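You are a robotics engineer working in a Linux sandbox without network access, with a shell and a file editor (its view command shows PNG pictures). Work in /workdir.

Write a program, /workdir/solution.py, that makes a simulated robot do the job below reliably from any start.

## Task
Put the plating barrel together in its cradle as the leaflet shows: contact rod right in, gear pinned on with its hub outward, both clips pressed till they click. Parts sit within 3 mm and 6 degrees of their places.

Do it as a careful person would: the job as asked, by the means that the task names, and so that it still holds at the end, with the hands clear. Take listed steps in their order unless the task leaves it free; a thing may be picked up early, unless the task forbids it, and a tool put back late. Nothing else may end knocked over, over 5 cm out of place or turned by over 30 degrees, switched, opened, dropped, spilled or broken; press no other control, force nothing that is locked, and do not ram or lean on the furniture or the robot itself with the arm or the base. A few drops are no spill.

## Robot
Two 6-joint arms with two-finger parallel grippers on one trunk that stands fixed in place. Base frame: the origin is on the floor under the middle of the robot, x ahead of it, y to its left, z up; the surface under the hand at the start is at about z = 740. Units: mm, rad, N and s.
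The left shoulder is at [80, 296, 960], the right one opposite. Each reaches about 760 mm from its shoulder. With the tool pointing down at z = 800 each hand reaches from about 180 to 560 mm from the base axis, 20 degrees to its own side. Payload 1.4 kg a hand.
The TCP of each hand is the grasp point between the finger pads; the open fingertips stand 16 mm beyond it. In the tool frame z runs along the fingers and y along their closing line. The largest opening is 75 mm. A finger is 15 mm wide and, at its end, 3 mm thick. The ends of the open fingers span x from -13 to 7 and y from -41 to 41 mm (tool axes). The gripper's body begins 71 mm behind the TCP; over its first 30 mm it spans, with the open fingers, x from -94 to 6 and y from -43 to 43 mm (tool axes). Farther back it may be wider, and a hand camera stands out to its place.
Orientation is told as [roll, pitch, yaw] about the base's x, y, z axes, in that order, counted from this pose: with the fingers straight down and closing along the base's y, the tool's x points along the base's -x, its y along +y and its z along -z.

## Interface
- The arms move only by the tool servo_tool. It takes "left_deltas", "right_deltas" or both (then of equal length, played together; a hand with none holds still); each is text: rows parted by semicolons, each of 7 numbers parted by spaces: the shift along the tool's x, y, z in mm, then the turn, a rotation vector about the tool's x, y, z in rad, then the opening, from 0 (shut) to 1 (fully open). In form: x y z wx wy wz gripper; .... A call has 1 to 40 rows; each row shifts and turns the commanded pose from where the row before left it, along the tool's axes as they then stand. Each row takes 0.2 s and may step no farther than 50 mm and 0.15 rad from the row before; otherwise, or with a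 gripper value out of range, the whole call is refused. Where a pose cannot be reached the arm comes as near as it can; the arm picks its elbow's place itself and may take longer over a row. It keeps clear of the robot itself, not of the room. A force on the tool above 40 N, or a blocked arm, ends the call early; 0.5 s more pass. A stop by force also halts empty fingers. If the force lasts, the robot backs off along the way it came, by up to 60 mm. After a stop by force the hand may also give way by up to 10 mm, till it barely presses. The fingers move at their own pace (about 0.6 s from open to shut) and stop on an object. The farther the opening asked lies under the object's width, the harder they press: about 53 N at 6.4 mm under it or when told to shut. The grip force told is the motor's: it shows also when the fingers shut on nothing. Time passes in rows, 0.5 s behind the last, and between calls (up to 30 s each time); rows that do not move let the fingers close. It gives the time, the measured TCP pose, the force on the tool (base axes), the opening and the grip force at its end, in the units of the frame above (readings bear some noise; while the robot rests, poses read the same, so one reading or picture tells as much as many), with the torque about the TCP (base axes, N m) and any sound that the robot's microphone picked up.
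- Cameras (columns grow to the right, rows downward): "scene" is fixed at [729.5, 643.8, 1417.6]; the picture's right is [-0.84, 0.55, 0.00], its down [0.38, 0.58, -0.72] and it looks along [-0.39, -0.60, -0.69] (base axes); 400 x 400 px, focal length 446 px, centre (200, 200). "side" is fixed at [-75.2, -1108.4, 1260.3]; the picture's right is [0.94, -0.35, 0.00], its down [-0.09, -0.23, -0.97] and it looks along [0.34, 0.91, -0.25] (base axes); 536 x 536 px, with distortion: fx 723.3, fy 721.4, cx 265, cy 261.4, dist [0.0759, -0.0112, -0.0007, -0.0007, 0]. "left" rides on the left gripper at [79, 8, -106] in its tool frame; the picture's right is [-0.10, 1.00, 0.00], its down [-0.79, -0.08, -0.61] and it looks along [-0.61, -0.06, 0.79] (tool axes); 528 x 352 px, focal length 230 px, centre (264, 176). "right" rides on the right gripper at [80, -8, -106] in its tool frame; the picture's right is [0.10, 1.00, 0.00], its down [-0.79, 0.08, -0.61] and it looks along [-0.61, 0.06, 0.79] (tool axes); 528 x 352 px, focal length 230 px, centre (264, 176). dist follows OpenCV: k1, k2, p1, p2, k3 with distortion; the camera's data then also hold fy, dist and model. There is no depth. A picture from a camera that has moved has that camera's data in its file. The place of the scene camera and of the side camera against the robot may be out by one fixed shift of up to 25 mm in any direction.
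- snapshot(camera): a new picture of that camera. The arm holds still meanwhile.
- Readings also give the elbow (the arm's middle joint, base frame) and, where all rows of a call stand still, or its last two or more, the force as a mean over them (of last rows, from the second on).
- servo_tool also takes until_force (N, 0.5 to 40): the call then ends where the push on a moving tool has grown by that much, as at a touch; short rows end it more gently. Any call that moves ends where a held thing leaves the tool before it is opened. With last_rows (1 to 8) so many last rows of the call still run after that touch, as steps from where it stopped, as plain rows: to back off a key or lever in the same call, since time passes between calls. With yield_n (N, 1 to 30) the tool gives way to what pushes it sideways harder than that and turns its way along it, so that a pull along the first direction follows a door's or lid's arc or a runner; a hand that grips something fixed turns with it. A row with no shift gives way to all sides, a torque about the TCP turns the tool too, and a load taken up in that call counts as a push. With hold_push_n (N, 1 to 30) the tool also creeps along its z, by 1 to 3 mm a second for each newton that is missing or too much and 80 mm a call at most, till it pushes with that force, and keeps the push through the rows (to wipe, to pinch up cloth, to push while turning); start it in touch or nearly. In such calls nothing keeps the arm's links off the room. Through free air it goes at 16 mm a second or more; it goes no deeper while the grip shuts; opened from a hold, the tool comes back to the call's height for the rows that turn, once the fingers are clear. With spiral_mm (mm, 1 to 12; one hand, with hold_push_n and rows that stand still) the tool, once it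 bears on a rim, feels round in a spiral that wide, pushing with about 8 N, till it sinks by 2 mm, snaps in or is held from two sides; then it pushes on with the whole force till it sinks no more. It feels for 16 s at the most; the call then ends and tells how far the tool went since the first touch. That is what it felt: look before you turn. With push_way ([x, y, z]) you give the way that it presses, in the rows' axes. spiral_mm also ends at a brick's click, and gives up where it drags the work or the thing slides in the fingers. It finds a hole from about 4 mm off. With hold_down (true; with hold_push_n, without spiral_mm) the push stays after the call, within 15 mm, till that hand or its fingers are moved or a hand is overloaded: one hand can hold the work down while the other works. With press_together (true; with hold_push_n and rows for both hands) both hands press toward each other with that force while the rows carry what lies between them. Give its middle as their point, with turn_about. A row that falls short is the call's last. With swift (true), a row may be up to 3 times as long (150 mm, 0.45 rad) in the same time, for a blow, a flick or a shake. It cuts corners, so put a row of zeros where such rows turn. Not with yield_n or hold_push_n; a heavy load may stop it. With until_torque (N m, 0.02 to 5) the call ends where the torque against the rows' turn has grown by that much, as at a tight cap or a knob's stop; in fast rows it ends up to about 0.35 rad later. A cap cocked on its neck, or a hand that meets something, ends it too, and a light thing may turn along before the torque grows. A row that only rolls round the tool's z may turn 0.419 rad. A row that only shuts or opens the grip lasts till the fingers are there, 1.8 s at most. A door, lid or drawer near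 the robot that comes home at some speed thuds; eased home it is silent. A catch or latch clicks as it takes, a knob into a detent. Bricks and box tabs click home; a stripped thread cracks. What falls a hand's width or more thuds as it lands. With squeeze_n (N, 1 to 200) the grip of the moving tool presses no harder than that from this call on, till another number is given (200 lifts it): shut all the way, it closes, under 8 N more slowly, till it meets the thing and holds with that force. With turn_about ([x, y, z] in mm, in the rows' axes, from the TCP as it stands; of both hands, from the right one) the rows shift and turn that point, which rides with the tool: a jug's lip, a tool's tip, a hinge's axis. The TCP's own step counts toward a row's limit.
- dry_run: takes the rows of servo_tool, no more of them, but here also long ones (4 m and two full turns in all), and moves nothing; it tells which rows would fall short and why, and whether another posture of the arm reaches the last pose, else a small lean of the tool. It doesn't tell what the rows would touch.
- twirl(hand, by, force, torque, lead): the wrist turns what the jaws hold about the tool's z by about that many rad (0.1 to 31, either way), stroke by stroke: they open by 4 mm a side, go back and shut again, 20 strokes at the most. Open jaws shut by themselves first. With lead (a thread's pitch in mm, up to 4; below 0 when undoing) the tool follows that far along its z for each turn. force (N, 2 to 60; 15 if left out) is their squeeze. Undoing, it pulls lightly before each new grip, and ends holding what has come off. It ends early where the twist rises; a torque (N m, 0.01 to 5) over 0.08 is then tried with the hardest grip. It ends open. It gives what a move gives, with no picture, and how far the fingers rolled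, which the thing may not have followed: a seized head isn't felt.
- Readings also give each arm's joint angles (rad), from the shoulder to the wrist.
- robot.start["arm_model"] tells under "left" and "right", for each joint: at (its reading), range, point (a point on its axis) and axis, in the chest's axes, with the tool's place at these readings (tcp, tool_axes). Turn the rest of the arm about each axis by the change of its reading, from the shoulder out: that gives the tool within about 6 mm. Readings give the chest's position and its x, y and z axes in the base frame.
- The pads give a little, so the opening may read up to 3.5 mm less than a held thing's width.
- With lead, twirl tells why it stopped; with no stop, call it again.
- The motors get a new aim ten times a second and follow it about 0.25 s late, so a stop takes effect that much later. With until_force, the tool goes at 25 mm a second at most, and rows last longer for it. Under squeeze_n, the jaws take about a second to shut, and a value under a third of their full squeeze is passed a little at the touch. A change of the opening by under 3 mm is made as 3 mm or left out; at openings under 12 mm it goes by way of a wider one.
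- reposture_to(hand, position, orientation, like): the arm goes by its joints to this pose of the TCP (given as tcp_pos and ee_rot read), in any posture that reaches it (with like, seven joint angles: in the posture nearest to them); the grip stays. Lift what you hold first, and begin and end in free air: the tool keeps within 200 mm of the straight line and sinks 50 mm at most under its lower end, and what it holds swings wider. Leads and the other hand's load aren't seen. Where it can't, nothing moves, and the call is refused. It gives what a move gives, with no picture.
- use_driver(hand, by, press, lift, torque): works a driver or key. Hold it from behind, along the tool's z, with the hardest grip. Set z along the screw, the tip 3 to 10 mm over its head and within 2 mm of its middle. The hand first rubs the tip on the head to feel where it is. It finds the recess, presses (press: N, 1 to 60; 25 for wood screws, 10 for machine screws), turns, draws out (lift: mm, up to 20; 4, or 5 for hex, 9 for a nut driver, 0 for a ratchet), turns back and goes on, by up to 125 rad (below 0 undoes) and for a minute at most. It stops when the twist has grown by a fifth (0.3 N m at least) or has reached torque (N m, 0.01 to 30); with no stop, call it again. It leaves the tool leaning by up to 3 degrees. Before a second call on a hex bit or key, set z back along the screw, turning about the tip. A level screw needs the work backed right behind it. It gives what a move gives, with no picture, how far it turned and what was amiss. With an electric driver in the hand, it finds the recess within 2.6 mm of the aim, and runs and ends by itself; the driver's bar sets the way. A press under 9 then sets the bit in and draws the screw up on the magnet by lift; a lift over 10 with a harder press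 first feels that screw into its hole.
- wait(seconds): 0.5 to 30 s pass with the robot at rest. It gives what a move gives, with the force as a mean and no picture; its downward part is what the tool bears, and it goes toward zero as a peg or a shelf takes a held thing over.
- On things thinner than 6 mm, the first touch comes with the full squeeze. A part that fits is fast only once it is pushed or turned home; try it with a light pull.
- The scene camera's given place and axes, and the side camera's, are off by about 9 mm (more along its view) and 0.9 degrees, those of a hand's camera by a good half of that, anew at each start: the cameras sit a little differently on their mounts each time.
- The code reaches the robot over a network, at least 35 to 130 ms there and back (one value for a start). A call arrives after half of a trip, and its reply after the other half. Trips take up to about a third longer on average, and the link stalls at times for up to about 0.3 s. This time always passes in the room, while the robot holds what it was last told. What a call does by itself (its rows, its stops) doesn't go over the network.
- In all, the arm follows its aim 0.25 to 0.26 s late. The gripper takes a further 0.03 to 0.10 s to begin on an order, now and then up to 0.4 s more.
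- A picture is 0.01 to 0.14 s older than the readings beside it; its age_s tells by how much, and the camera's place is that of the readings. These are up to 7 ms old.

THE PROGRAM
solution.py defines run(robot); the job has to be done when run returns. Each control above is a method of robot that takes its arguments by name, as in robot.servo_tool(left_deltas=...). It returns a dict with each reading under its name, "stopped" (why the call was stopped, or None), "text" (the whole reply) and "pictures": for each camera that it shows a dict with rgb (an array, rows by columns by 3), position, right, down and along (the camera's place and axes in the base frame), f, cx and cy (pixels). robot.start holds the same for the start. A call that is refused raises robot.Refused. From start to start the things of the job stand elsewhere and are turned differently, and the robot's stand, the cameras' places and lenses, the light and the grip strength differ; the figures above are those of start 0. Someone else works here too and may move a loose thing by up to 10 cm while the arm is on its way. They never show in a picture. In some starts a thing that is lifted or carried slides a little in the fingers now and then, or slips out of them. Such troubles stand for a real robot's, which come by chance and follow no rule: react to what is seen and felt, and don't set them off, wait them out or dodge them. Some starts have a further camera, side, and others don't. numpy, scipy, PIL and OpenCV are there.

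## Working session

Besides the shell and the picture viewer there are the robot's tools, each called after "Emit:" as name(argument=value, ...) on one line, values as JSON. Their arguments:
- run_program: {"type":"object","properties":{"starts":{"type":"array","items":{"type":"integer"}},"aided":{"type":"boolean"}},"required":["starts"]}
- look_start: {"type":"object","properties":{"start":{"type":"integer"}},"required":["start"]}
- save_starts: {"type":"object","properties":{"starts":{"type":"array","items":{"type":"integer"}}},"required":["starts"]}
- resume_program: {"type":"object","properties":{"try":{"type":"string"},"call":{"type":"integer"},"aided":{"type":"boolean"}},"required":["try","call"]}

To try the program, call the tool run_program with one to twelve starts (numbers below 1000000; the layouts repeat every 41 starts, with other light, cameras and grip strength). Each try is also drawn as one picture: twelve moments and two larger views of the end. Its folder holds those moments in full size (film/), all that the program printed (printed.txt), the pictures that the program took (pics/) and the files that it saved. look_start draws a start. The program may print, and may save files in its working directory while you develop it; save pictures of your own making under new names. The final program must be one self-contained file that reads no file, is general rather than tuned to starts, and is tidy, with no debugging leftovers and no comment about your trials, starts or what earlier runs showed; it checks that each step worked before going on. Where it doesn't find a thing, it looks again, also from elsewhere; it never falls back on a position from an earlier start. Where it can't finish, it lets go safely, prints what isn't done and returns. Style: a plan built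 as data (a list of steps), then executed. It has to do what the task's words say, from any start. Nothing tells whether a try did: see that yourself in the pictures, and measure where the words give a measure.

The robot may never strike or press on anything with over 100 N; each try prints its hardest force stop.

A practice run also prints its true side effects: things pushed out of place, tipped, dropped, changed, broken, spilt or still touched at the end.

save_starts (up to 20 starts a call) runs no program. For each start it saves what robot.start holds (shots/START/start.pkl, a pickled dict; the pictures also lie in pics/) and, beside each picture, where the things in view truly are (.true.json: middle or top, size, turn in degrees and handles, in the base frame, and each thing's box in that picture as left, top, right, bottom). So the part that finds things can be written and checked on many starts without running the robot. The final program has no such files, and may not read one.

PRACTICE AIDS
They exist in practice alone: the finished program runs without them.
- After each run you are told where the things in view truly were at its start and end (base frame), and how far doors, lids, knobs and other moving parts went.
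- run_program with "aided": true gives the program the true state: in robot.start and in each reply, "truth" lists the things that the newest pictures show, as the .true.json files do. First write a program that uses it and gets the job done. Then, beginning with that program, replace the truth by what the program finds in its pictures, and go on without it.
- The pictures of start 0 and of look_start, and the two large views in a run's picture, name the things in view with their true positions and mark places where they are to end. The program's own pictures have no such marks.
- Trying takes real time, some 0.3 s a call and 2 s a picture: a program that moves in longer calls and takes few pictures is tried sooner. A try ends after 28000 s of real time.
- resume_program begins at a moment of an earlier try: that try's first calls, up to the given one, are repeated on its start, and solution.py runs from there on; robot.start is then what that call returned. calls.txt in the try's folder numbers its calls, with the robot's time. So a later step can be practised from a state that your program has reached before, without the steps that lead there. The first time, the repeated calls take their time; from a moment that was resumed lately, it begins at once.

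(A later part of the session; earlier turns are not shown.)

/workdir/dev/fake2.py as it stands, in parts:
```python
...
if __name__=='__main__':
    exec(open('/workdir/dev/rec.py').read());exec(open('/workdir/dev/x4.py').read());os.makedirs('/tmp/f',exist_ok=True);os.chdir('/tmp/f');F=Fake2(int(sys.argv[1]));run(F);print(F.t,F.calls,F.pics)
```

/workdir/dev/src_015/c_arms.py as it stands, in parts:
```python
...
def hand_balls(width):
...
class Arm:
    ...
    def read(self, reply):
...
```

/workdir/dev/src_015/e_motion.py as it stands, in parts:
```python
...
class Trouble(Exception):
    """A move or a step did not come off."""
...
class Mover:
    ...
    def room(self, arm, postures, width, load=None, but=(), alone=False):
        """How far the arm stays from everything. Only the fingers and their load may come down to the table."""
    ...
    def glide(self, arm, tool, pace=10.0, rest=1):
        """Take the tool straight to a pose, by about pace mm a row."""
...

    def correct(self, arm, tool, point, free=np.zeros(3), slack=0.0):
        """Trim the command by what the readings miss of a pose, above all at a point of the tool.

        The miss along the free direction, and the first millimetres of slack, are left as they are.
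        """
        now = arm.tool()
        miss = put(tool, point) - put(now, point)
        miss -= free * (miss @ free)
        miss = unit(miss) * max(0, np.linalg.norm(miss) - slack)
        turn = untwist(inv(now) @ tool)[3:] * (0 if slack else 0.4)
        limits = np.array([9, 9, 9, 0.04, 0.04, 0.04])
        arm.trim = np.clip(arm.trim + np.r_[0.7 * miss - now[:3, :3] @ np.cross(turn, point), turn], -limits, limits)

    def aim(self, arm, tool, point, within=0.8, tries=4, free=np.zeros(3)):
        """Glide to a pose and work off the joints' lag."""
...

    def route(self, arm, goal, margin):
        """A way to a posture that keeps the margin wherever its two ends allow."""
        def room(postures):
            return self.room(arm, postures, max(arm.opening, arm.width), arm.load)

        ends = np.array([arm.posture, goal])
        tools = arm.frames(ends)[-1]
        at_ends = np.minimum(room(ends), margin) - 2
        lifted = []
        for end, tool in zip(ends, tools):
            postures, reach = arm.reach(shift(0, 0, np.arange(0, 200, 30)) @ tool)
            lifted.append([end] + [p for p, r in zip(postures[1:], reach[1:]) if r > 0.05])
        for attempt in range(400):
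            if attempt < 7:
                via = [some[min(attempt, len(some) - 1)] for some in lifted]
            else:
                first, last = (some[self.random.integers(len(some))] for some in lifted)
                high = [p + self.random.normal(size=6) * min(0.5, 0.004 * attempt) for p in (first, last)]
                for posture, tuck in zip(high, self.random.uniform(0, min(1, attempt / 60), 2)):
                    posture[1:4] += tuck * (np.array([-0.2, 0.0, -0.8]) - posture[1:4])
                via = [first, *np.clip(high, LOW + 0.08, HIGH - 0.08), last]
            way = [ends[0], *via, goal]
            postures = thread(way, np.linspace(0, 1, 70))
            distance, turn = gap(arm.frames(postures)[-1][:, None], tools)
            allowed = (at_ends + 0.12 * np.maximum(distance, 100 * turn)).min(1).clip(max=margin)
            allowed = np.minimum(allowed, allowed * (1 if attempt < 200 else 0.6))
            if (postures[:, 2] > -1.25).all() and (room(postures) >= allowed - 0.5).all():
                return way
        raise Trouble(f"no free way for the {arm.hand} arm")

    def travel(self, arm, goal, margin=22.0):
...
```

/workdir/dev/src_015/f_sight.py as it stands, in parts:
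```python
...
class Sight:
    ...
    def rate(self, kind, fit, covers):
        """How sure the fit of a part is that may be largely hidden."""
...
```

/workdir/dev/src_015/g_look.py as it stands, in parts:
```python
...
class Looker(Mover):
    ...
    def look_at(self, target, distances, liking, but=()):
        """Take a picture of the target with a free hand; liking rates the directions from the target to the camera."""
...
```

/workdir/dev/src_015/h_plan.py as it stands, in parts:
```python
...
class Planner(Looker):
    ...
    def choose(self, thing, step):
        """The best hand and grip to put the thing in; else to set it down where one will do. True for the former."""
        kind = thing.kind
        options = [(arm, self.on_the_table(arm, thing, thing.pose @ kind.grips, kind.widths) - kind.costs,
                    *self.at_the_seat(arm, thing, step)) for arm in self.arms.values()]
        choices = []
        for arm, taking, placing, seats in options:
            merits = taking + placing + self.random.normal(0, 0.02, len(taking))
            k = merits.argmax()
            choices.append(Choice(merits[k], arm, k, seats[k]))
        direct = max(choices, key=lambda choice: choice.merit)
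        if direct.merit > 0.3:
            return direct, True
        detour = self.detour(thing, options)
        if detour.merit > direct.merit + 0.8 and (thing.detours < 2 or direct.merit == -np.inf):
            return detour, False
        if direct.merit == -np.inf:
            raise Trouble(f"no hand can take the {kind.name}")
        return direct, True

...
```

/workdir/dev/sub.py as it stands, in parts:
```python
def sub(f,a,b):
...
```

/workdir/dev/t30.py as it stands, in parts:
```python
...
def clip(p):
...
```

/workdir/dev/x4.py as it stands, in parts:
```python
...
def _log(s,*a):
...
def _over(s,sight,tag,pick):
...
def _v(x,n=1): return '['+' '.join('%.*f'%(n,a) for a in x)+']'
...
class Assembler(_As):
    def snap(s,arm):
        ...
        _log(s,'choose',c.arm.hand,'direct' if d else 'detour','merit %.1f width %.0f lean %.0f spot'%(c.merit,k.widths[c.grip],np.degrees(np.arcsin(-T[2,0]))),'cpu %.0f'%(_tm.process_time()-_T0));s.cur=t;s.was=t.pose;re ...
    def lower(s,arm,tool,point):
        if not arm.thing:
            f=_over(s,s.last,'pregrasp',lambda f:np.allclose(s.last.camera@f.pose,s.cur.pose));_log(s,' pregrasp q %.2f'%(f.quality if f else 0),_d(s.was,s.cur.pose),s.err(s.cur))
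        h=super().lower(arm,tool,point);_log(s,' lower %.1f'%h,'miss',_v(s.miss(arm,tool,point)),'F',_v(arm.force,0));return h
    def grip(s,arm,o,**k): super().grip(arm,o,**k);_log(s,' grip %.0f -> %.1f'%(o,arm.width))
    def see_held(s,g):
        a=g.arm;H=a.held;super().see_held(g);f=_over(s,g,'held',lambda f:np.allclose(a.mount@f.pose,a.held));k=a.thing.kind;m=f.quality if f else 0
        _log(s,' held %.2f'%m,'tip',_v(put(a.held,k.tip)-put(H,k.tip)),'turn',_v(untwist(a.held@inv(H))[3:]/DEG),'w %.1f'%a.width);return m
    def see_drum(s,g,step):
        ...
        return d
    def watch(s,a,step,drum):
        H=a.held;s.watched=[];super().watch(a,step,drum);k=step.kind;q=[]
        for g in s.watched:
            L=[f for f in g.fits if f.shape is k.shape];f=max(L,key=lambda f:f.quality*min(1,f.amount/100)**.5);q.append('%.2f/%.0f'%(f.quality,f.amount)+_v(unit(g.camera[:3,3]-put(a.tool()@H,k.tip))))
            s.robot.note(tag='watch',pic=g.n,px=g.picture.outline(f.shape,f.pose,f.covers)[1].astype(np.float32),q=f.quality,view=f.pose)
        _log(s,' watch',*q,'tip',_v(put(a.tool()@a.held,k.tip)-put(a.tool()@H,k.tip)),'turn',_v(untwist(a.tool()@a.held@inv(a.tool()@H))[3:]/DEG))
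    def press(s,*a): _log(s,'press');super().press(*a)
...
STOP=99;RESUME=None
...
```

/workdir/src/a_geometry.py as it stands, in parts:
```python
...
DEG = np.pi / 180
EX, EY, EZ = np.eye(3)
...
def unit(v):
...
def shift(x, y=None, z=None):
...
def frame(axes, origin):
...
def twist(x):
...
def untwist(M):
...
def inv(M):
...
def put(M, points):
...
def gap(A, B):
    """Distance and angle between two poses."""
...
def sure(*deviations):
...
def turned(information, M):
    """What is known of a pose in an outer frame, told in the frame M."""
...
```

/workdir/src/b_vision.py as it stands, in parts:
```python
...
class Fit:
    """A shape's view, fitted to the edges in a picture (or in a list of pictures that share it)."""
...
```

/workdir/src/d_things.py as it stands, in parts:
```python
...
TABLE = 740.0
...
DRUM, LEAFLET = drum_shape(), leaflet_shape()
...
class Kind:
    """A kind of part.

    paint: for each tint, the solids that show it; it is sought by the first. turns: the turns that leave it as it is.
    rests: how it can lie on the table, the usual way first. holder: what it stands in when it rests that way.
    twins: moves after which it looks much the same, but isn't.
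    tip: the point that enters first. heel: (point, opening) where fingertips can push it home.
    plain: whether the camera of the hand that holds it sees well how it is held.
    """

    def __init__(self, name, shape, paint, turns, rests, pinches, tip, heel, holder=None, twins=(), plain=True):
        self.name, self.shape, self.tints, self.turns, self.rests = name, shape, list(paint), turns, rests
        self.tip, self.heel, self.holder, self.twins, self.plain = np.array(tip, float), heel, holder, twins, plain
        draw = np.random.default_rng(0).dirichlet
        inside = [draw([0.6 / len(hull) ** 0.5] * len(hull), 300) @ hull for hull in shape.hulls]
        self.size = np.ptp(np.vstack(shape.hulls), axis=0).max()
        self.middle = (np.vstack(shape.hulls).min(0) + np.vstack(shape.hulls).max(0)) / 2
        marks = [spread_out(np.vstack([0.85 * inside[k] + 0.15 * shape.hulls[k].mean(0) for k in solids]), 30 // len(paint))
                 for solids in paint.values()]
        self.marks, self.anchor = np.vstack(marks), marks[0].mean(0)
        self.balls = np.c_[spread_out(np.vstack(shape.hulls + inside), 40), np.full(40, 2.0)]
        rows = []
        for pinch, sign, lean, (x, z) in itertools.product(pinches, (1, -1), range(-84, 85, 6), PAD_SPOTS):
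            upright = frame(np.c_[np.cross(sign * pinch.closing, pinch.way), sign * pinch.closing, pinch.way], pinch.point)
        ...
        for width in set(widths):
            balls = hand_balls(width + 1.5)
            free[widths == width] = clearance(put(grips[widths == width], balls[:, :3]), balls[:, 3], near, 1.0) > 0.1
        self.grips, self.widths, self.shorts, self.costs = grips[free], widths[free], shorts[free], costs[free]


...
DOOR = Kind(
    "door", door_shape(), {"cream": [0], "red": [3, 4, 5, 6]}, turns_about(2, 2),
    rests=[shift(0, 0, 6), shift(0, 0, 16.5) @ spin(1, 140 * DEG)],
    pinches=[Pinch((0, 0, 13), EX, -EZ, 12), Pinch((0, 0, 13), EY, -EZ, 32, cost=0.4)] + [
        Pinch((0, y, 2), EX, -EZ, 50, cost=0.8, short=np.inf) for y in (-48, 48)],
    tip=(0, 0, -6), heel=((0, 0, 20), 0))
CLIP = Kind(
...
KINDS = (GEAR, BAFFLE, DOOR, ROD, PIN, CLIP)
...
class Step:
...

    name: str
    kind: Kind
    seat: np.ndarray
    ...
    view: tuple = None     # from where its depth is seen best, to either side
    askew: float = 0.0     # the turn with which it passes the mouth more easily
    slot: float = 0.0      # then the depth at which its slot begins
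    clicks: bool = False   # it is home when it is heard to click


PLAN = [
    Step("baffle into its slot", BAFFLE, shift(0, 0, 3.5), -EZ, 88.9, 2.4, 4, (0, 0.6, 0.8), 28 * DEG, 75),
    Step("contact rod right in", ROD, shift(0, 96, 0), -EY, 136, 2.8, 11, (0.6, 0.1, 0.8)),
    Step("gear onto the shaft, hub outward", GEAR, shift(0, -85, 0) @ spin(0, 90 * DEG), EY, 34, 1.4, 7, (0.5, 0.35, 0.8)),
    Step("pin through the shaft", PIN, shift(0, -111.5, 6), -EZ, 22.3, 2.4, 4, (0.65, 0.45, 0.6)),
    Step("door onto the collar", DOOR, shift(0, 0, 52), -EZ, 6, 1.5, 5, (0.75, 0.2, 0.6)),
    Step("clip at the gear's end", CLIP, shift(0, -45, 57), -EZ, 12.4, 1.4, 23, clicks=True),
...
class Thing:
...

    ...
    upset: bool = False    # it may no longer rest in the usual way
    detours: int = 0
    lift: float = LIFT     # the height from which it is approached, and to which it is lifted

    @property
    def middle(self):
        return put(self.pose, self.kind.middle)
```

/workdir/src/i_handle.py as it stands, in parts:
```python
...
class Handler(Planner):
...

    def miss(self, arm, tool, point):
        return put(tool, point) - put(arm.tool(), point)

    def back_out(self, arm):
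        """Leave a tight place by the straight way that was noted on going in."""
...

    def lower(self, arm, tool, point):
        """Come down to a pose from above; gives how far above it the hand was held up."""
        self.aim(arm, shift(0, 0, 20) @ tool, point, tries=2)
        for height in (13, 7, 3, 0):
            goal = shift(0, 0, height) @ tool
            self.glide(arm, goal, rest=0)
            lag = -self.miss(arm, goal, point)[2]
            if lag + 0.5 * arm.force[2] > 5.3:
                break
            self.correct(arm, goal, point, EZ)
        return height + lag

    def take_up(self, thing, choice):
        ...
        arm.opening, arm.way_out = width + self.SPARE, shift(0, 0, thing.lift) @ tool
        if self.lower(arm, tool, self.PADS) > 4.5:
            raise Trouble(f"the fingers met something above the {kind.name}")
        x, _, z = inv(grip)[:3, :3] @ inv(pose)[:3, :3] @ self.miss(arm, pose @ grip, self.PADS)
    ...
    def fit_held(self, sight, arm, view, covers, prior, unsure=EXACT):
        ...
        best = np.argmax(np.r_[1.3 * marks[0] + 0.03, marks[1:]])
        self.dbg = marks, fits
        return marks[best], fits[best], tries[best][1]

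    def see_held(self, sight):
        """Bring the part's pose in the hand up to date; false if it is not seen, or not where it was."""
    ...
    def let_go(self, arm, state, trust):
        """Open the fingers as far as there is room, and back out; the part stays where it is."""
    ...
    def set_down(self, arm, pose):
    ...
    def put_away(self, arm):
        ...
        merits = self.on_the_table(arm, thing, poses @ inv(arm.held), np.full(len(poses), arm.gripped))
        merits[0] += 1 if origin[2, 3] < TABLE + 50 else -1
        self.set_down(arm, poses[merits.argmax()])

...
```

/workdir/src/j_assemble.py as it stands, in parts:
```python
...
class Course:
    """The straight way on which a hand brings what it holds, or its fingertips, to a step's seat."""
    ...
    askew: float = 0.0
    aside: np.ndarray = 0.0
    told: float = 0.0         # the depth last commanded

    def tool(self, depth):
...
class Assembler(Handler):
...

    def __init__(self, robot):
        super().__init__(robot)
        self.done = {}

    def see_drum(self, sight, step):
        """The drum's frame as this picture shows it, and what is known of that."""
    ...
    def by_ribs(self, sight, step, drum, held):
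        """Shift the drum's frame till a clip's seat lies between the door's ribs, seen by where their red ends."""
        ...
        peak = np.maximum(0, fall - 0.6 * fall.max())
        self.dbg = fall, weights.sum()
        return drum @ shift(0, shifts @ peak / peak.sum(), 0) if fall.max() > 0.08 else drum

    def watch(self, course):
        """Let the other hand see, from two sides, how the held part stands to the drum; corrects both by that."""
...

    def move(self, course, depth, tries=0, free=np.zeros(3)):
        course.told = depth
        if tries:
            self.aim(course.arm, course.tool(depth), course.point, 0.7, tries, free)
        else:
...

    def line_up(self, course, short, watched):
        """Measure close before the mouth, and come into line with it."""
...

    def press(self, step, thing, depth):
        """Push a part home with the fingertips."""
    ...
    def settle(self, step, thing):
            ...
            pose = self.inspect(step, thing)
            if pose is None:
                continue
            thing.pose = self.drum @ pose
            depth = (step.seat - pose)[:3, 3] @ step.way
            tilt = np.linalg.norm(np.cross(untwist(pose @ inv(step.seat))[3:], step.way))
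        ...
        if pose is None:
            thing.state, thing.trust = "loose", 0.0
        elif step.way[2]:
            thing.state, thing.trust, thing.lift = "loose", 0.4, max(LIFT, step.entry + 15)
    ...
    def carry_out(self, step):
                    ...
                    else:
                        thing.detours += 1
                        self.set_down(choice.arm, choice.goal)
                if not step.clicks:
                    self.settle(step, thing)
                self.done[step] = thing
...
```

```bash
cd /workdir; cat > /tmp/e5.py <<'EOF'
exec(open('/workdir/dev/sub.py').read())
s=open('/workdir/src/j_assemble.py').read()
a=s.index('    def line_up(');b=s.index('    def press(')
s=s[:a]+'''    def line_up(self, course, short, doubtful):
        """Measure close before the mouth, and come into line with it."""
        arm, step = course.arm, course.step
        self.move(course, step.entry + 13, 1)
        doubtful = not self.measure(course) or doubtful
        if doubtful:
            self.watch(course)
        postures, reach = arm.reach(course.tool(np.linspace(short, step.entry, 3)))
        if reach.min() < 0.02 or self.room(arm, postures, arm.width, but=[arm.thing], alone=True).min() < -4:
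            raise Trouble(f"the {step.kind.name} has slid in the fingers")
        if not doubtful:
            self.move(course, step.entry + 7, 2)
            course.drum, course.known = self.see_drum(self.snap(arm), step)
        self.move(course, step.entry + 5, 4)

    def advance(self, course, end):
        """Go on in strides to a depth; false if something holds the hand up before it, or pushes it aside."""
        step = course.step
        while course.reached > end:
            guided = course.reached < step.entry - step.throat
            self.move(course, course.told - (np.clip(course.reached - end, 2.5, 8) if guided else 2.5))
            inside = course.reached < step.entry - 3
            if 0.5 * (course.reached - course.told) + 0.25 * course.push > (4.6 if guided else 3.4):
                break
            if inside and np.linalg.norm(course.astray - course.aside) > 3.8 + guided:
                break
            self.correct(course.arm, course.tool(course.told), course.point, course.way, 1.8 * inside)
        return course.reached <= end

    def push_home(self, course):
        """Push with the step's force; false if a click was due and did not come."""
        step = course.step
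        if step.clicks:
            self.measure(course)
            self.move(course, 4, 4)
            self.advance(course, 2)
        while course.push < step.force and course.reached - course.told < 5 + 0.65 * step.force:
            if step.clicks and self.clicked or course.told < -12 - step.force:
                break
            self.move(course, course.told - 3.5)
        return self.clicked or not step.clicks

    def feel_in(self, course, end, feelers, home=False):
        """Advance to a depth, and there push the part home; wherever it is held up, try a little to the side."""
        across = np.array([EX, np.cross(course.step.way, -EX)]) * course.step.play
        stuck, self.clicked = np.inf, False
        while not (self.advance(course, end) and (not home or self.push_home(course))):
            if max(course.reached, 0) < stuck - 3.5:
                stuck, untried = max(course.reached, 0), list(course.aside + feelers @ across)
            if not untried:
                return False
            course.aside = untried.pop(0)
            self.move(course, stuck + 5.5, 1, course.way)
        return True

    def pass_mouth(self, course, feelers):
        """Dip a plate into the mouth askew, and turn it into line between the rim and the ribs of its slot."""
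        arm, step = course.arm, course.step
        if not self.feel_in(course, step.entry - 5, feelers):
            return False
        course.aside, walls = course.aside * EX, course.drum[:3, 0]
        for course.askew in course.askew * np.array([1, 0.5, 0]):
            self.move(course, step.entry - 3.7, 2, walls)
        arm.way_out = course.tool(step.entry + self.HOVER)
        self.measure(course)
        course.aside = 0.7 * course.astray * EX
        self.move(course, step.entry - 3.7, 3, walls)
        return True

    def in_line(self, course):
        """Whether the hand's camera shows the part on the line of its slot, and not beside it."""
        part = inv(self.see_drum(self.snap(course.arm), course.step)[0]) @ course.arm.tool() @ course.arm.held
        return abs(put(part, course.step.kind.heel[0])[1] - course.seat[1, 3]) < 3.2

    def put_in(self, arm, step, seat, short):
        """Bring the held part to its seat, or as near as its grip allows, and let go."""
        hover, end = step.entry + self.HOVER, short + min(4, step.entry / 3)
        course = Course(arm, step, seat, step.kind.tip, self.drum, askew=step.askew * np.array([1, -1, 0.6, -0.6, 0]))
        postures, reach = arm.reach(course.tool(hover))
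        roomy = self.room(arm, postures, arm.width, alone=True) > 5
        askew = course.askew = course.askew[np.argmax(np.minimum(reach, 0.3) * roomy + np.abs(course.askew))]
        self.travel(arm, arm.reach(course.tool(hover))[0])
        for attempt in range(3):
            course.askew, course.aside, feelers = askew, np.zeros(3), self.FEELERS[:4 + 4 * attempt]
            arm.way_out = course.tool(hover)
            self.line_up(course, short, attempt > 0)
            if step.askew:
                home = (self.pass_mouth(course, feelers) and self.feel_in(course, end, self.SLOT_FEELERS, not short)
                        and self.in_line(course))
            else:
                home = self.feel_in(course, end, feelers, not short)
            if home:
                arm.way_out = course.tool(max(short + 32, min(step.entry, 45)))
                self.let_go(arm, "placed", 1.0)
                return
            arm.trim = np.zeros(6)
            self.move(course, step.entry + 9)
        raise Trouble(f"the {step.kind.name} would not go in")

    def inspect(self, step, thing):
        """Look at a part that was put in; gives its pose in the drum's frame, or None if it is not seen there."""
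        kind = step.kind
        highest = put(self.drum @ step.seat, np.vstack(kind.shape.hulls))[:, 2].max()
        top = np.r_[put(self.drum @ step.seat, kind.heel[0])[:2], highest + 2]
        sight = self.look_at(top, (150, 200), lambda directions: np.abs(directions) @ step.view, [thing])
        if sight is None:
            return None
        drum = self.see_drum(sight, step)[0]
        others = [(DRUM, drum)] + [(other.kind.shape, drum @ inv(self.drum) @ other.pose)
                                   for other in self.done.values() if other is not thing]
        covers, back = sight.covers(others, -0.3), inv(sight.camera) @ drum
        prior = turned(sure(*(0.9 + 3 * np.abs(step.way)), 0.03, 0.03, 0.03), frame(step.seat[:3, :3], np.zeros(3)))
        guesses = [shift(-depth * step.way) @ step.seat for depth in np.arange(0, min(step.entry + 5, 64), 3.0)]
        views = back @ np.array(guesses + [step.seat @ move for move in step.ajar])
        fits = [Fit(kind.shape, sight.picture, covers, view, view, prior, (2, 1.2, 0.7, 0.5)) for view in views]
        marks = [sight.rate(kind, fit, covers) * (1.1 if fit is fits[0] else 1) for fit in fits]
        return inv(back) @ fits[np.argmax(marks)].pose if max(marks) > 0.2 else None

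'''+s[b:]
a=s.index('            depth = (step.seat - pose)');b=s.index('        if pose is None:\n            thing.state')
s=s[:a]+'''            points = np.vstack(step.kind.shape.hulls)
            off = put(step.seat, points) - put(pose, points)
            depths = off @ step.way - 0.9 * bool(pressed)
            ajar = np.linalg.norm(np.cross(off.mean(0), step.way)) > 3
            tilt = np.linalg.norm(np.cross(untwist(pose @ inv(step.seat))[3:], step.way))
            if depths.mean() < 1.9 and depths.max() < 3.3 and tilt < 0.09 and not ajar:
                return
            if pressed == 3 or ajar and step.ajar:
                break
            if depths.mean() > 1:
                self.press(step, thing, depths.max())
                pressed += 1
'''+s[b:]
s=s.replace('''    aside: np.ndarray = 0.0
''','''    aside: np.ndarray = 0.0   # how far beside the way it feels
''')
s=s.replace('''    @property
    def push(self):''','''    @property
    def astray(self):
        """How far the tip is beside the way, in the drum's frame."""
        off = put(inv(self.drum) @ self.arm.tool(), self.point) - put(self.seat, self.tip)
        return off - self.step.way * (off @ self.step.way)

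    @property
    def push(self):''')
s=s.replace('''
    def __init__(self, robot):
        super().__init__(robot)
        self.done''','''    SLOT_FEELERS = np.array([(0.6, 0), (-0.6, 0), (0, 1), (0, -1), (1.1, 0), (-1.1, 0)])

    def __init__(self, robot):
        super().__init__(robot)
        self.done''')
s=s.replace('''                        self.set_down(choice.arm, choice.goal)
''','''                        self.set_down(choice.arm, choice.goal)
                        thing.shunned = 0.0
''').replace('''        self.dbg = fall, weights.sum()
''','')
open('/workdir/src/j_assemble.py','w').write(s)

sub('src/i_handle.py','        self.dbg = marks, fits\n','')
sub('src/i_handle.py','''    def lower(self, arm, tool, point):
        """Come down to a pose from above; gives how far above it the hand was held up."""
        self.aim(arm, shift(0, 0, 20) @ tool, point, tries=2)
        for height in (13, 7, 3, 0):
            goal = shift(0, 0, height) @ tool
            self.glide(arm, goal, rest=0)
            lag = -self.miss(arm, goal, point)[2]
            if lag + 0.5 * arm.force[2] > 5.3:
                break
            self.correct(arm, goal, point, EZ)''','''    def lower(self, arm, tool, heights):
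        """Come down to a pose by way of these heights; gives how far above it the hand was held up."""
        self.aim(arm, shift(0, 0, heights[0]) @ tool, self.PADS, tries=2)
        for height in heights[1:]:
            goal = shift(0, 0, height) @ tool
            self.glide(arm, goal, rest=0)
            lag = -self.miss(arm, goal, self.PADS)[2]
            if lag + 0.5 * arm.force[2] > 5.3:
                break
            self.correct(arm, goal, self.PADS, EZ)''')
sub('src/i_handle.py','''        if self.lower(arm, tool, self.PADS) > 4.5:''','''        far, turn = gap(kind.grips[:, None], kind.turns @ grip)
        thing.shunned = thing.shunned + (0.4 / (1 + (far / 4) ** 2 + (turn / 0.3) ** 2)).max(1)
        if self.lower(arm, tool, (20, 13, 7, 3, 0)) > 4.5:''')
sub('src/i_handle.py','''        self.lower(arm, tool, self.PADS)
''','''        for aside in (0, 2.2, -2.2):
            if self.lower(arm, tool @ shift(0, aside, 0), (37, 31, 25, 19, 13, 7, 3, 0)) < 12:
                break
''')
sub('src/i_handle.py','''        merits[0] += 1 if origin[2, 3] < TABLE + 50 else -1
''','''        thing.detours += 1
        merits[0] += 1.5 - 0.6 * thing.detours if origin[2, 3] < TABLE + 50 else -1
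''')
sub('src/h_plan.py','kind.widths) - kind.costs,','kind.widths) - kind.costs - thing.shunned,')
sub('src/d_things.py','''    detours: int = 0
''','''    detours: int = 0
    shunned: np.ndarray = 0.0    # counts against the grips that have been tried on it
''')
sub('src/d_things.py','''    askew: float = 0.0     # the turn with which it passes the mouth more easily
    slot: float = 0.0      # then the depth at which its slot begins
''','''    throat: float = 5.0    # how far behind the mouth it is surely guided
    askew: float = 0.0     # the turn with which it passes the mouth more easily
    ajar: tuple = ()       # moves from the seat to where it may come to rest beside it
''')
sub('src/d_things.py','(0, 0.6, 0.8), 28 * DEG, 75)','(0, 0.6, 0.8), throat=18, askew=28 * DEG)')
sub('src/d_things.py','136, 2.8, 11,','136, 2.8, 9,')
sub('src/d_things.py','5, (0.75, 0.2, 0.6)),','''5, (0.75, 0.2, 0.6),
         ajar=[turn @ twist(move) @ turn for turn in DOOR.turns for move in (
             (0, 4, 3, 0.044, 0, 0), (0, 7, 3, 0.044, 0, 0), (3.5, 0, 3, 0, -0.13, 0), (3.5, 4, 6, 0, 0, 0), (3.5, -4, 6, 0, 0, 0))]),''')
sub('src/d_things.py','tip=(0, 0, -6), heel=((0, 0, 20), 0))','tip=(0, 0, -6), heel=((0, 0, 20), 0), plain=False)')
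sub('src/d_things.py','whether the camera of the hand that holds it sees well how it is held.','whether the camera of the hand that holds it shows well enough how it stands to the drum.')
sub('src/d_things.py','''            balls = hand_balls(width + 1.5)
''','''            balls = hand_balls(width + 1.5)
            balls = np.vstack([balls] + [balls[balls[:, 2] > 0] - [0, 0, back, 0] for back in (2, 4)])
''')
# tracing
s=open('/workdir/dev/x4.py').read()
s=s.replace("def lower(s,arm,tool,point):\n","def lower(s,arm,tool,hs):\n        point=s.PADS\n").replace("super().lower(arm,tool,point)","super().lower(arm,tool,hs)")
s=s.replace("H=a.held;super().see_held(g);","H=a.held;r=super().see_held(g);").replace("'w %.1f'%a.width);return m","'w %.1f'%a.width,'' if r else 'DOUBT');return r")
a=s.index("    def see_drum(");b=s.index("    def move(")
s=s[:a]+'''    def by_ribs(s,g,step,drum,held):
        D=super().by_ribs(g,step,drum,held);s.ribs='ribs %.1f'%(inv(drum)@D)[1,3];return D
    def see_drum(s,g,step):
        s.ribs='';D,K=super().see_drum(g,step);L=[f for f in _F if f.picture is g.picture and f.shape is DRUM];f=max(L,key=lambda f:f.quality*min(1,f.amount/100)**.5);_over(s,g,'drum',lambda x:x is f)
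        p=put(step.seat,step.kind.tip)-step.entry*step.way
        _log(s,' drum %.2f/%.0f'%(f.quality,f.amount),s.ribs,'mouth',_v(put(D,p)-put(s.drum,p)),_v(untwist(inv(s.drum)@D)[3:]/DEG));s.D=D;return D,K
    def true(s,c):
        T={};k=c.step.kind
        for t in s.robot.log[s.last.n][2].get('truth') or []: T.setdefault(t['name'],[]).append(t)
        if _KN[k] not in T or 'barrel drum' not in T or not c.arm.thing: return ''
        est=put(inv(c.drum)@c.arm.tool()@c.arm.held,k.middle);o=np.array(T['barrel drum'][0]['centre'])+[0,13,-6]
        return 'ERR '+_v(min((est-(np.r_[t['centre'],0][:3]-o) for t in T[_KN[k]]),key=np.linalg.norm))
    def measure(s,c):
        r=super().measure(c);_log(s,' measured',bool(r),s.true(c));return r
'''+s[b:]
s=s.replace("def watch(s,a,step,drum):\n        H=a.held;s.watched=[];super().watch(a,step,drum);k=step.kind;q=[]","def watch(s,c):\n        a=c.arm;H=a.held;s.watched=[];P=inv(c.drum)@a.tool()@H;super().watch(c);k=c.step.kind;q=[];Q=inv(c.drum)@a.tool()@a.held")
s=s.replace("_v(put(a.tool()@a.held,k.tip)-put(a.tool()@H,k.tip)),'turn',_v(untwist(a.tool()@a.held@inv(a.tool()@H))[3:]/DEG))","_v(put(Q,k.tip)-put(P,k.tip)),'turn',_v(untwist(Q@inv(P))[3:]/DEG),s.true(c))")
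open('/workdir/dev/x4.py','w').write(s)
EOF
python /tmp/e5.py; export OMP_NUM_THREADS=1; dev/mk.sh dev/x4.py; time python -c "
exec(open('/workdir/dev/env.py').read())
print([(k.name,len(k.grips)) for k in KINDS])"; cd /tmp; time python -c "
import glob
for f in sorted(glob.glob('/workdir/dev/src_015/*.py')): exec(open(f).read())
print([(k.name,len(k.grips)) for k in KINDS])"; cd /workdir; time python dev/fake2.py 3 | tail -3; grep -c . /tmp/f/trace.txt; grep "TROUBLE" /tmp/f/trace.txt | tail
```

```text
[('gear', 1320), ('baffle', 1218), ('door', 1020), ('contact rod', 504), ('pin', 2904), ('clip', 582)]
[('gear', 1320), ('baffle', 1218), ('door', 1020), ('contact rod', 504), ('pin', 2976), ('clip', 608)]
Not done: contact rod right in; gear onto the shaft, hub outward; pin through the shaft; door onto the collar; clip at the gear's end; clip at the rod's end
t 568 cpu 137 MB 510
568.499999999999 256 75
215
255  447s TROUBLE Trouble('the contact rod is not where it was')
 45  112s TROUBLE Trouble('the baffle is not where it was')
198  335s TROUBLE Trouble('the contact rod is not in its place')
217  393s TROUBLE Trouble('no hand can take the contact rod')
295  490s TROUBLE Trouble('the contact rod is not in its place')
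308  523s TROUBLE Trouble('no hand can take the contact rod')
313  530s TROUBLE Trouble('the contact rod is not where it was')
316  534s TROUBLE Trouble('no hand can take the contact rod')
322  550s TROUBLE Trouble('the contact rod is not where it was')
327  561s TROUBLE Trouble('the contact rod is not where it was')
real	0m3.259s
user	0m2.863s
sys	0m0.339s

real	0m2.690s
user	0m2.503s
sys	0m0.183s

real	2m19.364s
user	2m18.447s
sys	0m0.895s
```

```bash
cd /workdir; tail -n 110 /tmp/f/trace.txt | cut -c1-220 | head -75; cat dev/fake.py | head -40
```

```text
 43  105s choose left direct merit 2.5 width 4 lean 18 spot cpu 32
 45  112s [('0.27/84', '[0.3 -1.4 0.0][-0.5 -0.0 -4.4]'), ('0.29/97', '[13.1 -7.6 -0.1][-0.3 0.0 -0.6]'), ('0.29/97', '[12.9 -7.6 -0.1][-0.3 0.0 -0.6]'), ('0.29/97', '[12.9 -7.6 -0.1][-0.3 0.0 -0.6]'), ('0.29/97', '[12.9
 45  112s TROUBLE Trouble('the baffle is not where it was')
 48  114s locate baffle 0.62 [-121 133 -22] [-3.8  1.   0.5]
 48  114s choose left direct merit 2.5 width 4 lean 18 spot cpu 36
 50  116s  pregrasp q 0.47 [-0.5 0.4 -0.0][0.3 -0.1 0.4] [-4.4  1.4  0.5]
 56  122s  lower 0.3 miss [0.1 0.1 -0.3] F [0 0 0]
 57  123s  grip 0 -> 2.5
 61  130s   move 102:101.7[-2.1 0.3]F0 x2 aside [0.0 0.0 0.0] trim [2.4 -0.4 1.3]
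 62  130s  drum 0.75/266  mouth [0.7 -0.4 -0.2] [0.4 0.5 0.3]
 62  130s  measured False 
 64  136s  drum 0.51/104  mouth [-0.7 -2.1 2.0] [0.1 -0.7 0.6]
 66  144s  drum 0.35/216  mouth [2.0 3.6 2.0] [-0.8 0.4 -0.4]
 67  151s  watch 0.42/98[0.1 -1.0 0.2] 0.68/79[-0.4 -0.4 0.8] tip [-3.3 -0.2 1.7] turn [1.0 1.2 -0.2] 
 69  153s   move 94:93.7[-0.5 -0.3]F0 x2 aside [0.0 0.0 0.0] trim [3.0 -0.3 1.6]
 73  157s  advance True 91:91.4[-0.4 -0.3]F0 89:88.7[-0.3 -0.2]F0 86:86.2[-0.2 -0.2]F0 84:83.7[-0.1 -0.3]F0
 75  159s   move 85:84.9[1.0 -0.6]F0 x2 aside [0.0 0.0 0.0] trim [3.2 0.4 2.5]
 78  163s   move 85:87.0[2.4 0.6]F0 x3 aside [0.0 0.0 0.0] trim [3.6 -2.0 1.4]
 80  166s   move 85:85.0[1.9 -0.1]F0 x2 aside [0.0 0.0 0.0] trim [3.6 -1.6 1.8]
 81  166s  drum 0.62/272  mouth [-0.0 1.1 -0.3] [0.9 0.6 0.3]
 81  166s  measured False 
 85  170s   move 85:85.4[5.9 -1.0]F0 x4 aside [1.9 0.0 0.0] trim [4.4 3.0 -1.8]
 86  171s  advance False 83:83.7[4.5 -0.3]F0
 88  173s   move 89:86.2[1.5 1.1]F0 x2 aside [3.3 0.0 0.0] trim [0.3 3.4 -1.8]
 90  175s  advance False 87:83.7[-1.1 2.4]F0 84:82.0[-3.1 3.0]F0
 92  177s   move 89:85.9[-1.3 1.5]F0 x2 aside [0.4 0.0 0.0] trim [0.1 1.9 -1.8]
 93  177s  advance False 87:83.5[-3.8 2.7]F0
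 95  179s   move 89:85.0[-2.6 1.2]F0 x2 aside [1.9 2.4 0.0] trim [1.5 1.2 -1.8]
112  195s  advance True 87:83.9[-2.1 1.0]F0 84:82.3[-1.5 0.8]F0 82:80.2[-1.4 0.7]F0 79:78.2[-1.2 0.6]F0 77:76.1[-1.1 0.5]F0 74:74.2[-1.0 0.5]F0 72:72.2[-0.9 0.4]F0 69:69.7[-0.8 0.3]F0 .. 21:21.6[-0.6 0.3]F0 13:13.6[-0.5 
118  200s  push True -1:-0.5[-0.4 0.2]F0 -4:-4.0[-0.4 0.3]F0 -8:-7.4[-0.3 0.2]F0 -11:-10.9[-0.4 0.2]F0 -15:-14.4[-0.3 0.2]F0 -18:-17.9[-0.3 0.2]F0
119  200s  drum 0.53/287  mouth [-0.9 0.7 0.0] [1.0 0.7 0.4]
119  200s  in line True [2.7 2.7 25.6]
121  202s  grip 10 -> 9.5
125  216s  drum 0.43/217  mouth [2.8 -1.8 3.1] [-0.6 -1.4 -0.8]
125  216s inspect True q 0.31 [0.7 0.1 1.4] [-0.0 -0.3 -0.3] [([-120.0, 130.0, -23.0], -90.0, 90)]
125  216s STEP 1 contact rod right in
128  226s locate contact rod 0.50 [97 175 -53] [-5.6  3.5 -0.2]
128  226s choose left direct merit 1.6 width 18 lean 24 spot cpu 44
130  234s  pregrasp q 0.58 [1.0 5.2 0.2][0.4 0.1 0.8] [-3.9  8.7 -0.4]
137  241s  lower 0.5 miss [0.0 -0.4 -0.5] F [0 0 0]
138  242s  grip 0 -> 17.0
142  249s   move 149:148.9[-2.6 -0.9]F0 x2 aside [0.0 0.0 0.0] trim [2.3 -0.1 1.0]
143  249s  drum 0.47/15  mouth [0.0 0.0 0.0] [0.0 0.0 0.0]
143  249s  measured False 
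146  258s  drum 0.68/186  mouth [0.1 1.5 2.1] [0.1 0.4 0.4]
149  268s  drum 0.38/297  mouth [6.4 -0.1 4.3] [0.1 -2.4 -0.9]
151  277s  watch 0.64/101[-0.9 -0.2 0.4] 0.58/85[0.1 -0.5 0.8] tip [1.2 -5.0 1.5] turn [-0.7 0.0 -0.4] 
155  281s   move 141:140.6[-0.0 0.2]F0 x4 aside [0.0 0.0 0.0] trim [2.1 2.3 0.7]
176  300s  advance True 138:139.0[0.2 0.1]F0 136:136.5[0.0 0.1]F0 134:134.0[-0.0 -0.0]F0 131:131.6[-0.1 -0.1]F0 128:129.1[-0.2 -0.1]F0 120:121.5[-0.3 -0.5]F0 112:113.7[-0.2 -0.7]F0 104:106.0[-0.3 -0.9]F0 .. 24:26.6[-0.6 
183  306s  push True -1:0.4[-1.6 -1.0]F0 -5:-3.2[-1.8 -0.9]F0 -8:-6.6[-1.7 -0.6]F0 -12:-10.2[-1.5 -0.1]F0 -15:-13.7[-1.4 0.3]F0 -19:-17.1[-1.2 0.7]F0 -22:-20.6[-1.1 1.2]F0
185  308s  grip 24 -> 24.0
188  314s  drum 0.38/114  mouth [0.2 1.7 -0.4] [0.2 -0.1 -0.2]
188  314s inspect False q 0.07 [-0.1 -0.6 0.1] [-0.2 0.3 0.2] [([100.0, 173.0, -53.0], 90.0, 90)]
190  321s  drum 0.44/173  mouth [-3.6 0.5 -3.1] [1.1 0.7 -0.6]
190  321s inspect False q 0.06 [-0.2 14.8 -0.1] [-0.1 -0.1 0.2] [([100.0, 173.0, -53.0], 90.0, 90)]
192  324s  drum 0.56/275  mouth [-2.0 3.2 -0.6] [1.2 0.9 0.2]
192  324s inspect False q 0.12 [0.1 64.8 0.1] [-0.7 -0.6 -1.3] [([100.0, 173.0, -53.0], 90.0, 90)]
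194  327s  drum 0.62/129  mouth [-2.6 1.6 -1.4] [0.5 0.6 -0.2]
194  327s inspect False q 0.12 [-0.2 65.2 -0.0] [0.6 0.1 -0.2] [([100.0, 173.0, -53.0], 90.0, 90)]
196  331s  drum 0.76/28  mouth [0.0 0.0 0.0] [0.0 0.0 0.0]
196  331s inspect False q 0.11 [0.1 13.2 -0.0] [0.1 -0.2 -0.6] [([100.0, 173.0, -53.0], 90.0, 90)]
198  335s  drum 0.59/127  mouth [-2.8 1.9 -1.5] [0.6 0.8 -0.1]
198  335s inspect False q 0.06 [-0.3 -1.3 -0.1] [-0.0 0.2 0.0] [([100.0, 173.0, -53.0], 90.0, 90)]
198  335s TROUBLE Trouble('the contact rod is not in its place')
217  393s locate contact rod 0.27 [-6 23 1] [-106.  -149.9   54.5]
217  393s TROUBLE Trouble('no hand can take the contact rod')
228  406s locate contact rod 0.38 [-1 20 1] [-101.1 -153.    54.3]
228  406s choose left direct merit 0.4 width 18 lean 0 spot cpu 85
230  408s  pregrasp q 0.69 [-1.8 1.5 0.1][0.0 0.0 0.2] [-102.8 -151.6   54.4]
237  415s  lower 0.2 miss [-0.1 -0.3 -0.2] F [0 0 0]
238  416s  grip 0 -> 17.0
242  423s   move 149:149.0[-2.5 -1.1]F0 x2 aside [0.0 0.0 0.0] trim [3.1 -0.7 1.3]
243  423s  drum 0.00/0  mouth [0.0 0.0 0.0] [0.0 0.0 0.0]
243  423s  measured False 
246  432s  drum 0.57/195  mouth [-0.0 2.7 2.8] [0.4 0.1 0.7]
# a crude offline stand-in for the robot (kinematics + flat rendering), to catch logic errors
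exec(open('/workdir/dev/env.py').read())
sys.path.insert(0,'/workdir/dev');from layouts import layout
def render(lens,cam,things,ss=1):
    W,H=lens.size*ss;u,v=np.meshgrid((np.arange(W)+.5)/ss-.5,(np.arange(H)+.5)/ss-.5)
    R=np.dstack([(u-lens.centre[0])/lens.focal,(v-lens.centre[1])/lens.focal,np.ones_like(u)]).astype(np.float32)
    Z=np.full((H,W),1e5,np.float32);I=np.full((H,W,3),170,np.float32);light=cam[:3,:3].T@unit([-.3,.5,.8])
    for hull,pose,col in things:
        P=put(inv(cam)@pose,hull)
        if P[:,2].max()<5: continue
        if P[:,2].min()<5: lo,hi=np.array([0,0]),np.array([W,H])
        else: U=(lens.project(P)+.5)*ss;lo=np.clip(U.min(0)-1,0,[W,H]).astype(int);hi=np.clip(U.max(0)+2,0,[W,H]).astype(int)
        if (hi<=lo).any(): continue
        E=faces(P).astype(np.float32);k=np.s_[lo[1]:hi[1],lo[0]:hi[0]];den=R[k]@E[:,:3].T;t=-E[:,3]/np.where(np.abs(den)<1e-9,1e-9,den)
        a=np.where(den<0,t,0);f=a.argmax(-1);a=a.max(-1);hit=(a<np.where(den>=0,t,1e5).min(-1))&(a<Z[k])&(a>1)
        Z[k][hit]=a[hit];I[k][hit]=(np.array(col)*(0.62+0.38*E[:,:3]@light)[:,None])[f[hit]]
    I=cv2.resize((I/255)**2.2,tuple(lens.size),interpolation=cv2.INTER_AREA)
    return (255*cv2.GaussianBlur(I,(0,0),.6)**(1/2.2)+np.random.normal(0,1.5,I.shape)).clip(0,255).astype(np.uint8)
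class Fake:
    class Refused(Exception): pass
    def __init__(s,n):
        s.start=pickle.load(open(f'/workdir/shots/{n}/start.pkl','rb'));g=np.random.default_rng(n);s.t=0;s.calls=0;s.pics=0
        s.D,s.th=layout(n);s.A={h:Arm(h,s.start) for h in HANDS};s.lens=Lens(s.start['pictures']['left']);s.cmd={}
        for h,a in s.A.items(): a.errors=g.normal(size=18)*Arm.DOUBT*.5;a.mount=a.mount@twist(g.normal(size=6)*[3,3,6,.005,.005,.005]);s.cmd[h]=read_pose(s.start,h)
        s.drum=shift(*s.D,808);s.setup();s.start=dict(s.start,pictures={h:s.pic(h) for h in HANDS},truth=[t for L in s.th.values() for t in L])
    def setup(s): pass
    def extra(s): return []
    def moved(s,a,opening): a.width=opening
    def pic(s,h):
        T=[(corners((-175,700),(-900,320),(-100,-68)),s.drum,(150,112,80))]+[(x,s.drum,(225,222,195) if i<9 else(80,80,85) if i<12 else(190,150,100)) for i,x in enumerate(DRUM.hulls)]
        T+=[(np.array([(x,y,z) for x,z in((160,-68),(353,197),(353,-68)) for y in(-210,210)]),s.drum,(235,235,235))]+s.extra()
        a=s.A[h];T+=[(x,a.tool(),(95,95,100)) for x in gripper_shape(a.side,a.width).hulls];s.pics+=1
        return dict(rgb=render(s.lens,a.tool()@a.mount,T),f=229.7,cx=264,cy=176)
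    def snapshot(s,camera): return dict(pictures={camera:s.pic(camera)},stopped=None,text='')
    def servo_tool(s,**kw):
        r=dict(stopped=None,text='',pictures={});s.calls+=1;s.sound=''
        for h,a in s.A.items():
            if h+'_deltas' in kw:
                rows=np.array([x.split() for x in kw[h+'_deltas'].split(';')],float);s.t+=.5+.2*len(rows)
                assert len(rows)<=40 and np.linalg.norm(rows[:,:3],axis=1).max()<=50 and np.linalg.norm(rows[:,3:6],axis=1).max()<=.15
```

```bash
cd /workdir; cat > /tmp/e6.py <<'EOF'
exec(open('/workdir/dev/sub.py').read())
s=open('/workdir/src/e_motion.py').read()
a=s.index('    def correct(');b=s.index('    def route(')
s=s[:a]+'''    def miss(self, arm, tool, point, free=np.zeros(3), give=np.inf):
        """What the readings miss of a pose at a point of the tool, but for so much give along a free direction."""
        miss = put(tool, point) - put(arm.tool(), point)
        return miss - free * np.clip(miss @ free, -give, give)

    def correct(self, arm, tool, point, miss, slack=0.0):
        """Trim the command by a miss at a point of the tool; the first millimetres of slack are left as they are."""
        now = arm.tool()
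        miss = unit(miss) * max(0, np.linalg.norm(miss) - slack)
        turn = untwist(inv(now) @ tool)[3:] * (0 if slack else 0.4)
        limits = np.array([9, 9, 9, 0.04, 0.04, 0.04])
        arm.trim = np.clip(arm.trim + np.r_[0.7 * miss - now[:3, :3] @ np.cross(turn, point), turn], -limits, limits)

    def aim(self, arm, tool, point, tries, *free):
        """Glide to a pose and work off the joints' lag."""
        self.glide(arm, tool)
        for _ in range(tries):
            miss = self.miss(arm, tool, point, *free)
            if np.linalg.norm(miss) < 0.75:
                break
            self.correct(arm, tool, point, miss)
            self.glide(arm, tool, rest=0)

'''+s[b:]
open('/workdir/src/e_motion.py','w').write(s)
sub('src/i_handle.py','''    def miss(self, arm, tool, point):
        return put(tool, point) - put(arm.tool(), point)

''','')
sub('src/i_handle.py','self.PADS, tries=2)','self.PADS, 2)')
sub('src/i_handle.py','self.correct(arm, goal, self.PADS, EZ)','self.correct(arm, goal, self.PADS, self.miss(arm, goal, self.PADS, EZ))')
sub('src/j_assemble.py','def move(self, course, depth, tries=0, free=np.zeros(3)):','def move(self, course, depth, tries=0, *free):')
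sub('src/j_assemble.py','course.point, 0.7, tries, free)','course.point, tries, *free)')
sub('src/j_assemble.py','''            if inside and np.linalg.norm(course.astray - course.aside) > 3.8 + guided:
                break
            self.correct(course.arm, course.tool(course.told), course.point, course.way, 1.8 * inside)
''','''            miss = self.miss(arm, course.tool(course.told), course.point, course.way)
            if inside and np.linalg.norm(miss) > 3.8 + guided:
                break
            self.correct(arm, course.tool(course.told), course.point, miss, 1.8 * inside)
''')
sub('src/j_assemble.py','''        step = course.step
        while course.reached > end:''','''        arm, step = course.arm, course.step
        while course.reached > end:''')
sub('src/j_assemble.py','''    @property
    def astray(self):
        """How far the tip is beside the way, in the drum's frame."""
        off = put(inv(self.drum) @ self.arm.tool(), self.point) - put(self.seat, self.tip)
        return off - self.step.way * (off @ self.step.way)

''','')
sub('src/j_assemble.py','''        course.aside, walls = course.aside * EX, course.drum[:3, 0]
        for course.askew in course.askew * np.array([1, 0.5, 0]):
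            self.move(course, step.entry - 3.7, 2, walls)
        arm.way_out = course.tool(step.entry + self.HOVER)
        self.measure(course)
        course.aside = 0.7 * course.astray * EX
        self.move(course, step.entry - 3.7, 3, walls)
''','''        course.aside, depth, walls = course.aside * EX, step.entry - 3.7, course.drum[:3, 0]
        for course.askew in course.askew * np.array([1, 0.5, 0]):
            self.move(course, depth, 2, walls, 1.3)
        arm.way_out, course.aside = course.tool(step.entry + self.HOVER), np.zeros(3)
        self.measure(course)
        course.aside = -0.5 * (self.miss(arm, course.tool(depth), course.point) @ walls) * EX
        self.move(course, depth, 3, walls, 1.0)
''')
sub('src/j_assemble.py','''            thing.state, thing.trust = "loose", 0.0
        elif''','''            thing.state, thing.trust, thing.pose = "loose", 0.0, None
        elif''')
EOF
python /tmp/e6.py; export OMP_NUM_THREADS=1; dev/mk.sh dev/x4.py; grep -n "self.aim(\|self.correct(" src/*.py; rm -rf /tmp/f; python - <<'EOF'
s=open('/workdir/dev/fake2.py').read()
if 'seatstop' not in s:
    s=s.replace("os.makedirs('/tmp/f',exist_ok=True);","os.makedirs('/tmp/f',exist_ok=True);Course.push=property(lambda c:max(0,-c.reached)*8);'seatstop';STOP=int(sys.argv[2]) if len(sys.argv)>2 else 99;")
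    open('/workdir/dev/fake2.py','w').write(s)
EOF
time python dev/fake2.py 3 5 | tail -3; grep "TROUBLE\|inspect" /tmp/f/trace.txt | cut -c1-150 | tail -20
```

```text
src/e_motion.py:118:            self.correct(arm, tool, point, miss)
src/i_handle.py:23:        self.aim(arm, shift(0, 0, heights[0]) @ tool, self.PADS, 2)
src/i_handle.py:30:            self.correct(arm, goal, self.PADS, self.miss(arm, goal, self.PADS, EZ))
src/j_assemble.py:120:            self.aim(course.arm, course.tool(depth), course.point, tries, *free)
src/j_assemble.py:151:            self.correct(arm, course.tool(course.told), course.point, miss, 1.8 * inside)
Not done: clip at the gear's end; clip at the rod's end
t 570 cpu 103 MB 406
569.6999999999979 276 65
 45  112s TROUBLE Trouble('the baffle is not where it was')
113  200s inspect True q 0.53 [0.2 0.5 0.3] [-0.1 0.2 -0.2] [([-120.0, 130.0, -23.0], -90.0, 90)]
166  280s inspect True q 0.55 [-1.0 -3.3 -0.2] [0.4 0.7 -0.0] [([100.0, 173.0, -53.0], 90.0, 90)]
206  358s inspect False q 0.15 [0.1 1.4 0.1] [-0.1 -0.2 0.5] [([-133.0, -106.0, -59.0], -126.0, 0)]
208  360s inspect False q 0.16 [-0.0 2.3 0.1] [-0.3 -0.1 -0.0] [([-133.0, -106.0, -59.0], -126.0, 0)]
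210  363s inspect False q 0.07 [0.1 -2.3 0.0] [-1.1 0.1 0.5] [([-133.0, -106.0, -59.0], -126.0, 0)]
212  365s inspect False q 0.13 [-0.2 2.4 -0.1] [-0.2 -0.2 -0.1] [([-133.0, -106.0, -59.0], -126.0, 0)]
214  366s inspect True q 0.21 [-0.4 2.7 -0.3] [-0.0 -0.5 -0.8] [([-133.0, -106.0, -59.0], -126.0, 0)]
251  416s inspect True q 0.31 [-1.3 1.7 -4.0] [-1.1 -0.8 -0.0] [([22.0, -285.0, -62.0], -62.0, 90)]
293  510s inspect True q 0.42 [-1.5 6.3 -0.5] [1.0 0.8 -0.0] [([-33.0, 218.0, -55.0], 158.0, 0)]
293  510s TROUBLE Trouble('the door is not in its place')
298  518s TROUBLE Trouble('the door is not where it was')
338  565s inspect True q 0.24 [-0.1 0.2 -0.9] [-1.4 -0.1 -0.4] [([-33.0, 218.0, -55.0], 158.0, 0)]
real	1m45.534s
user	1m44.728s
sys	0m0.707s
```

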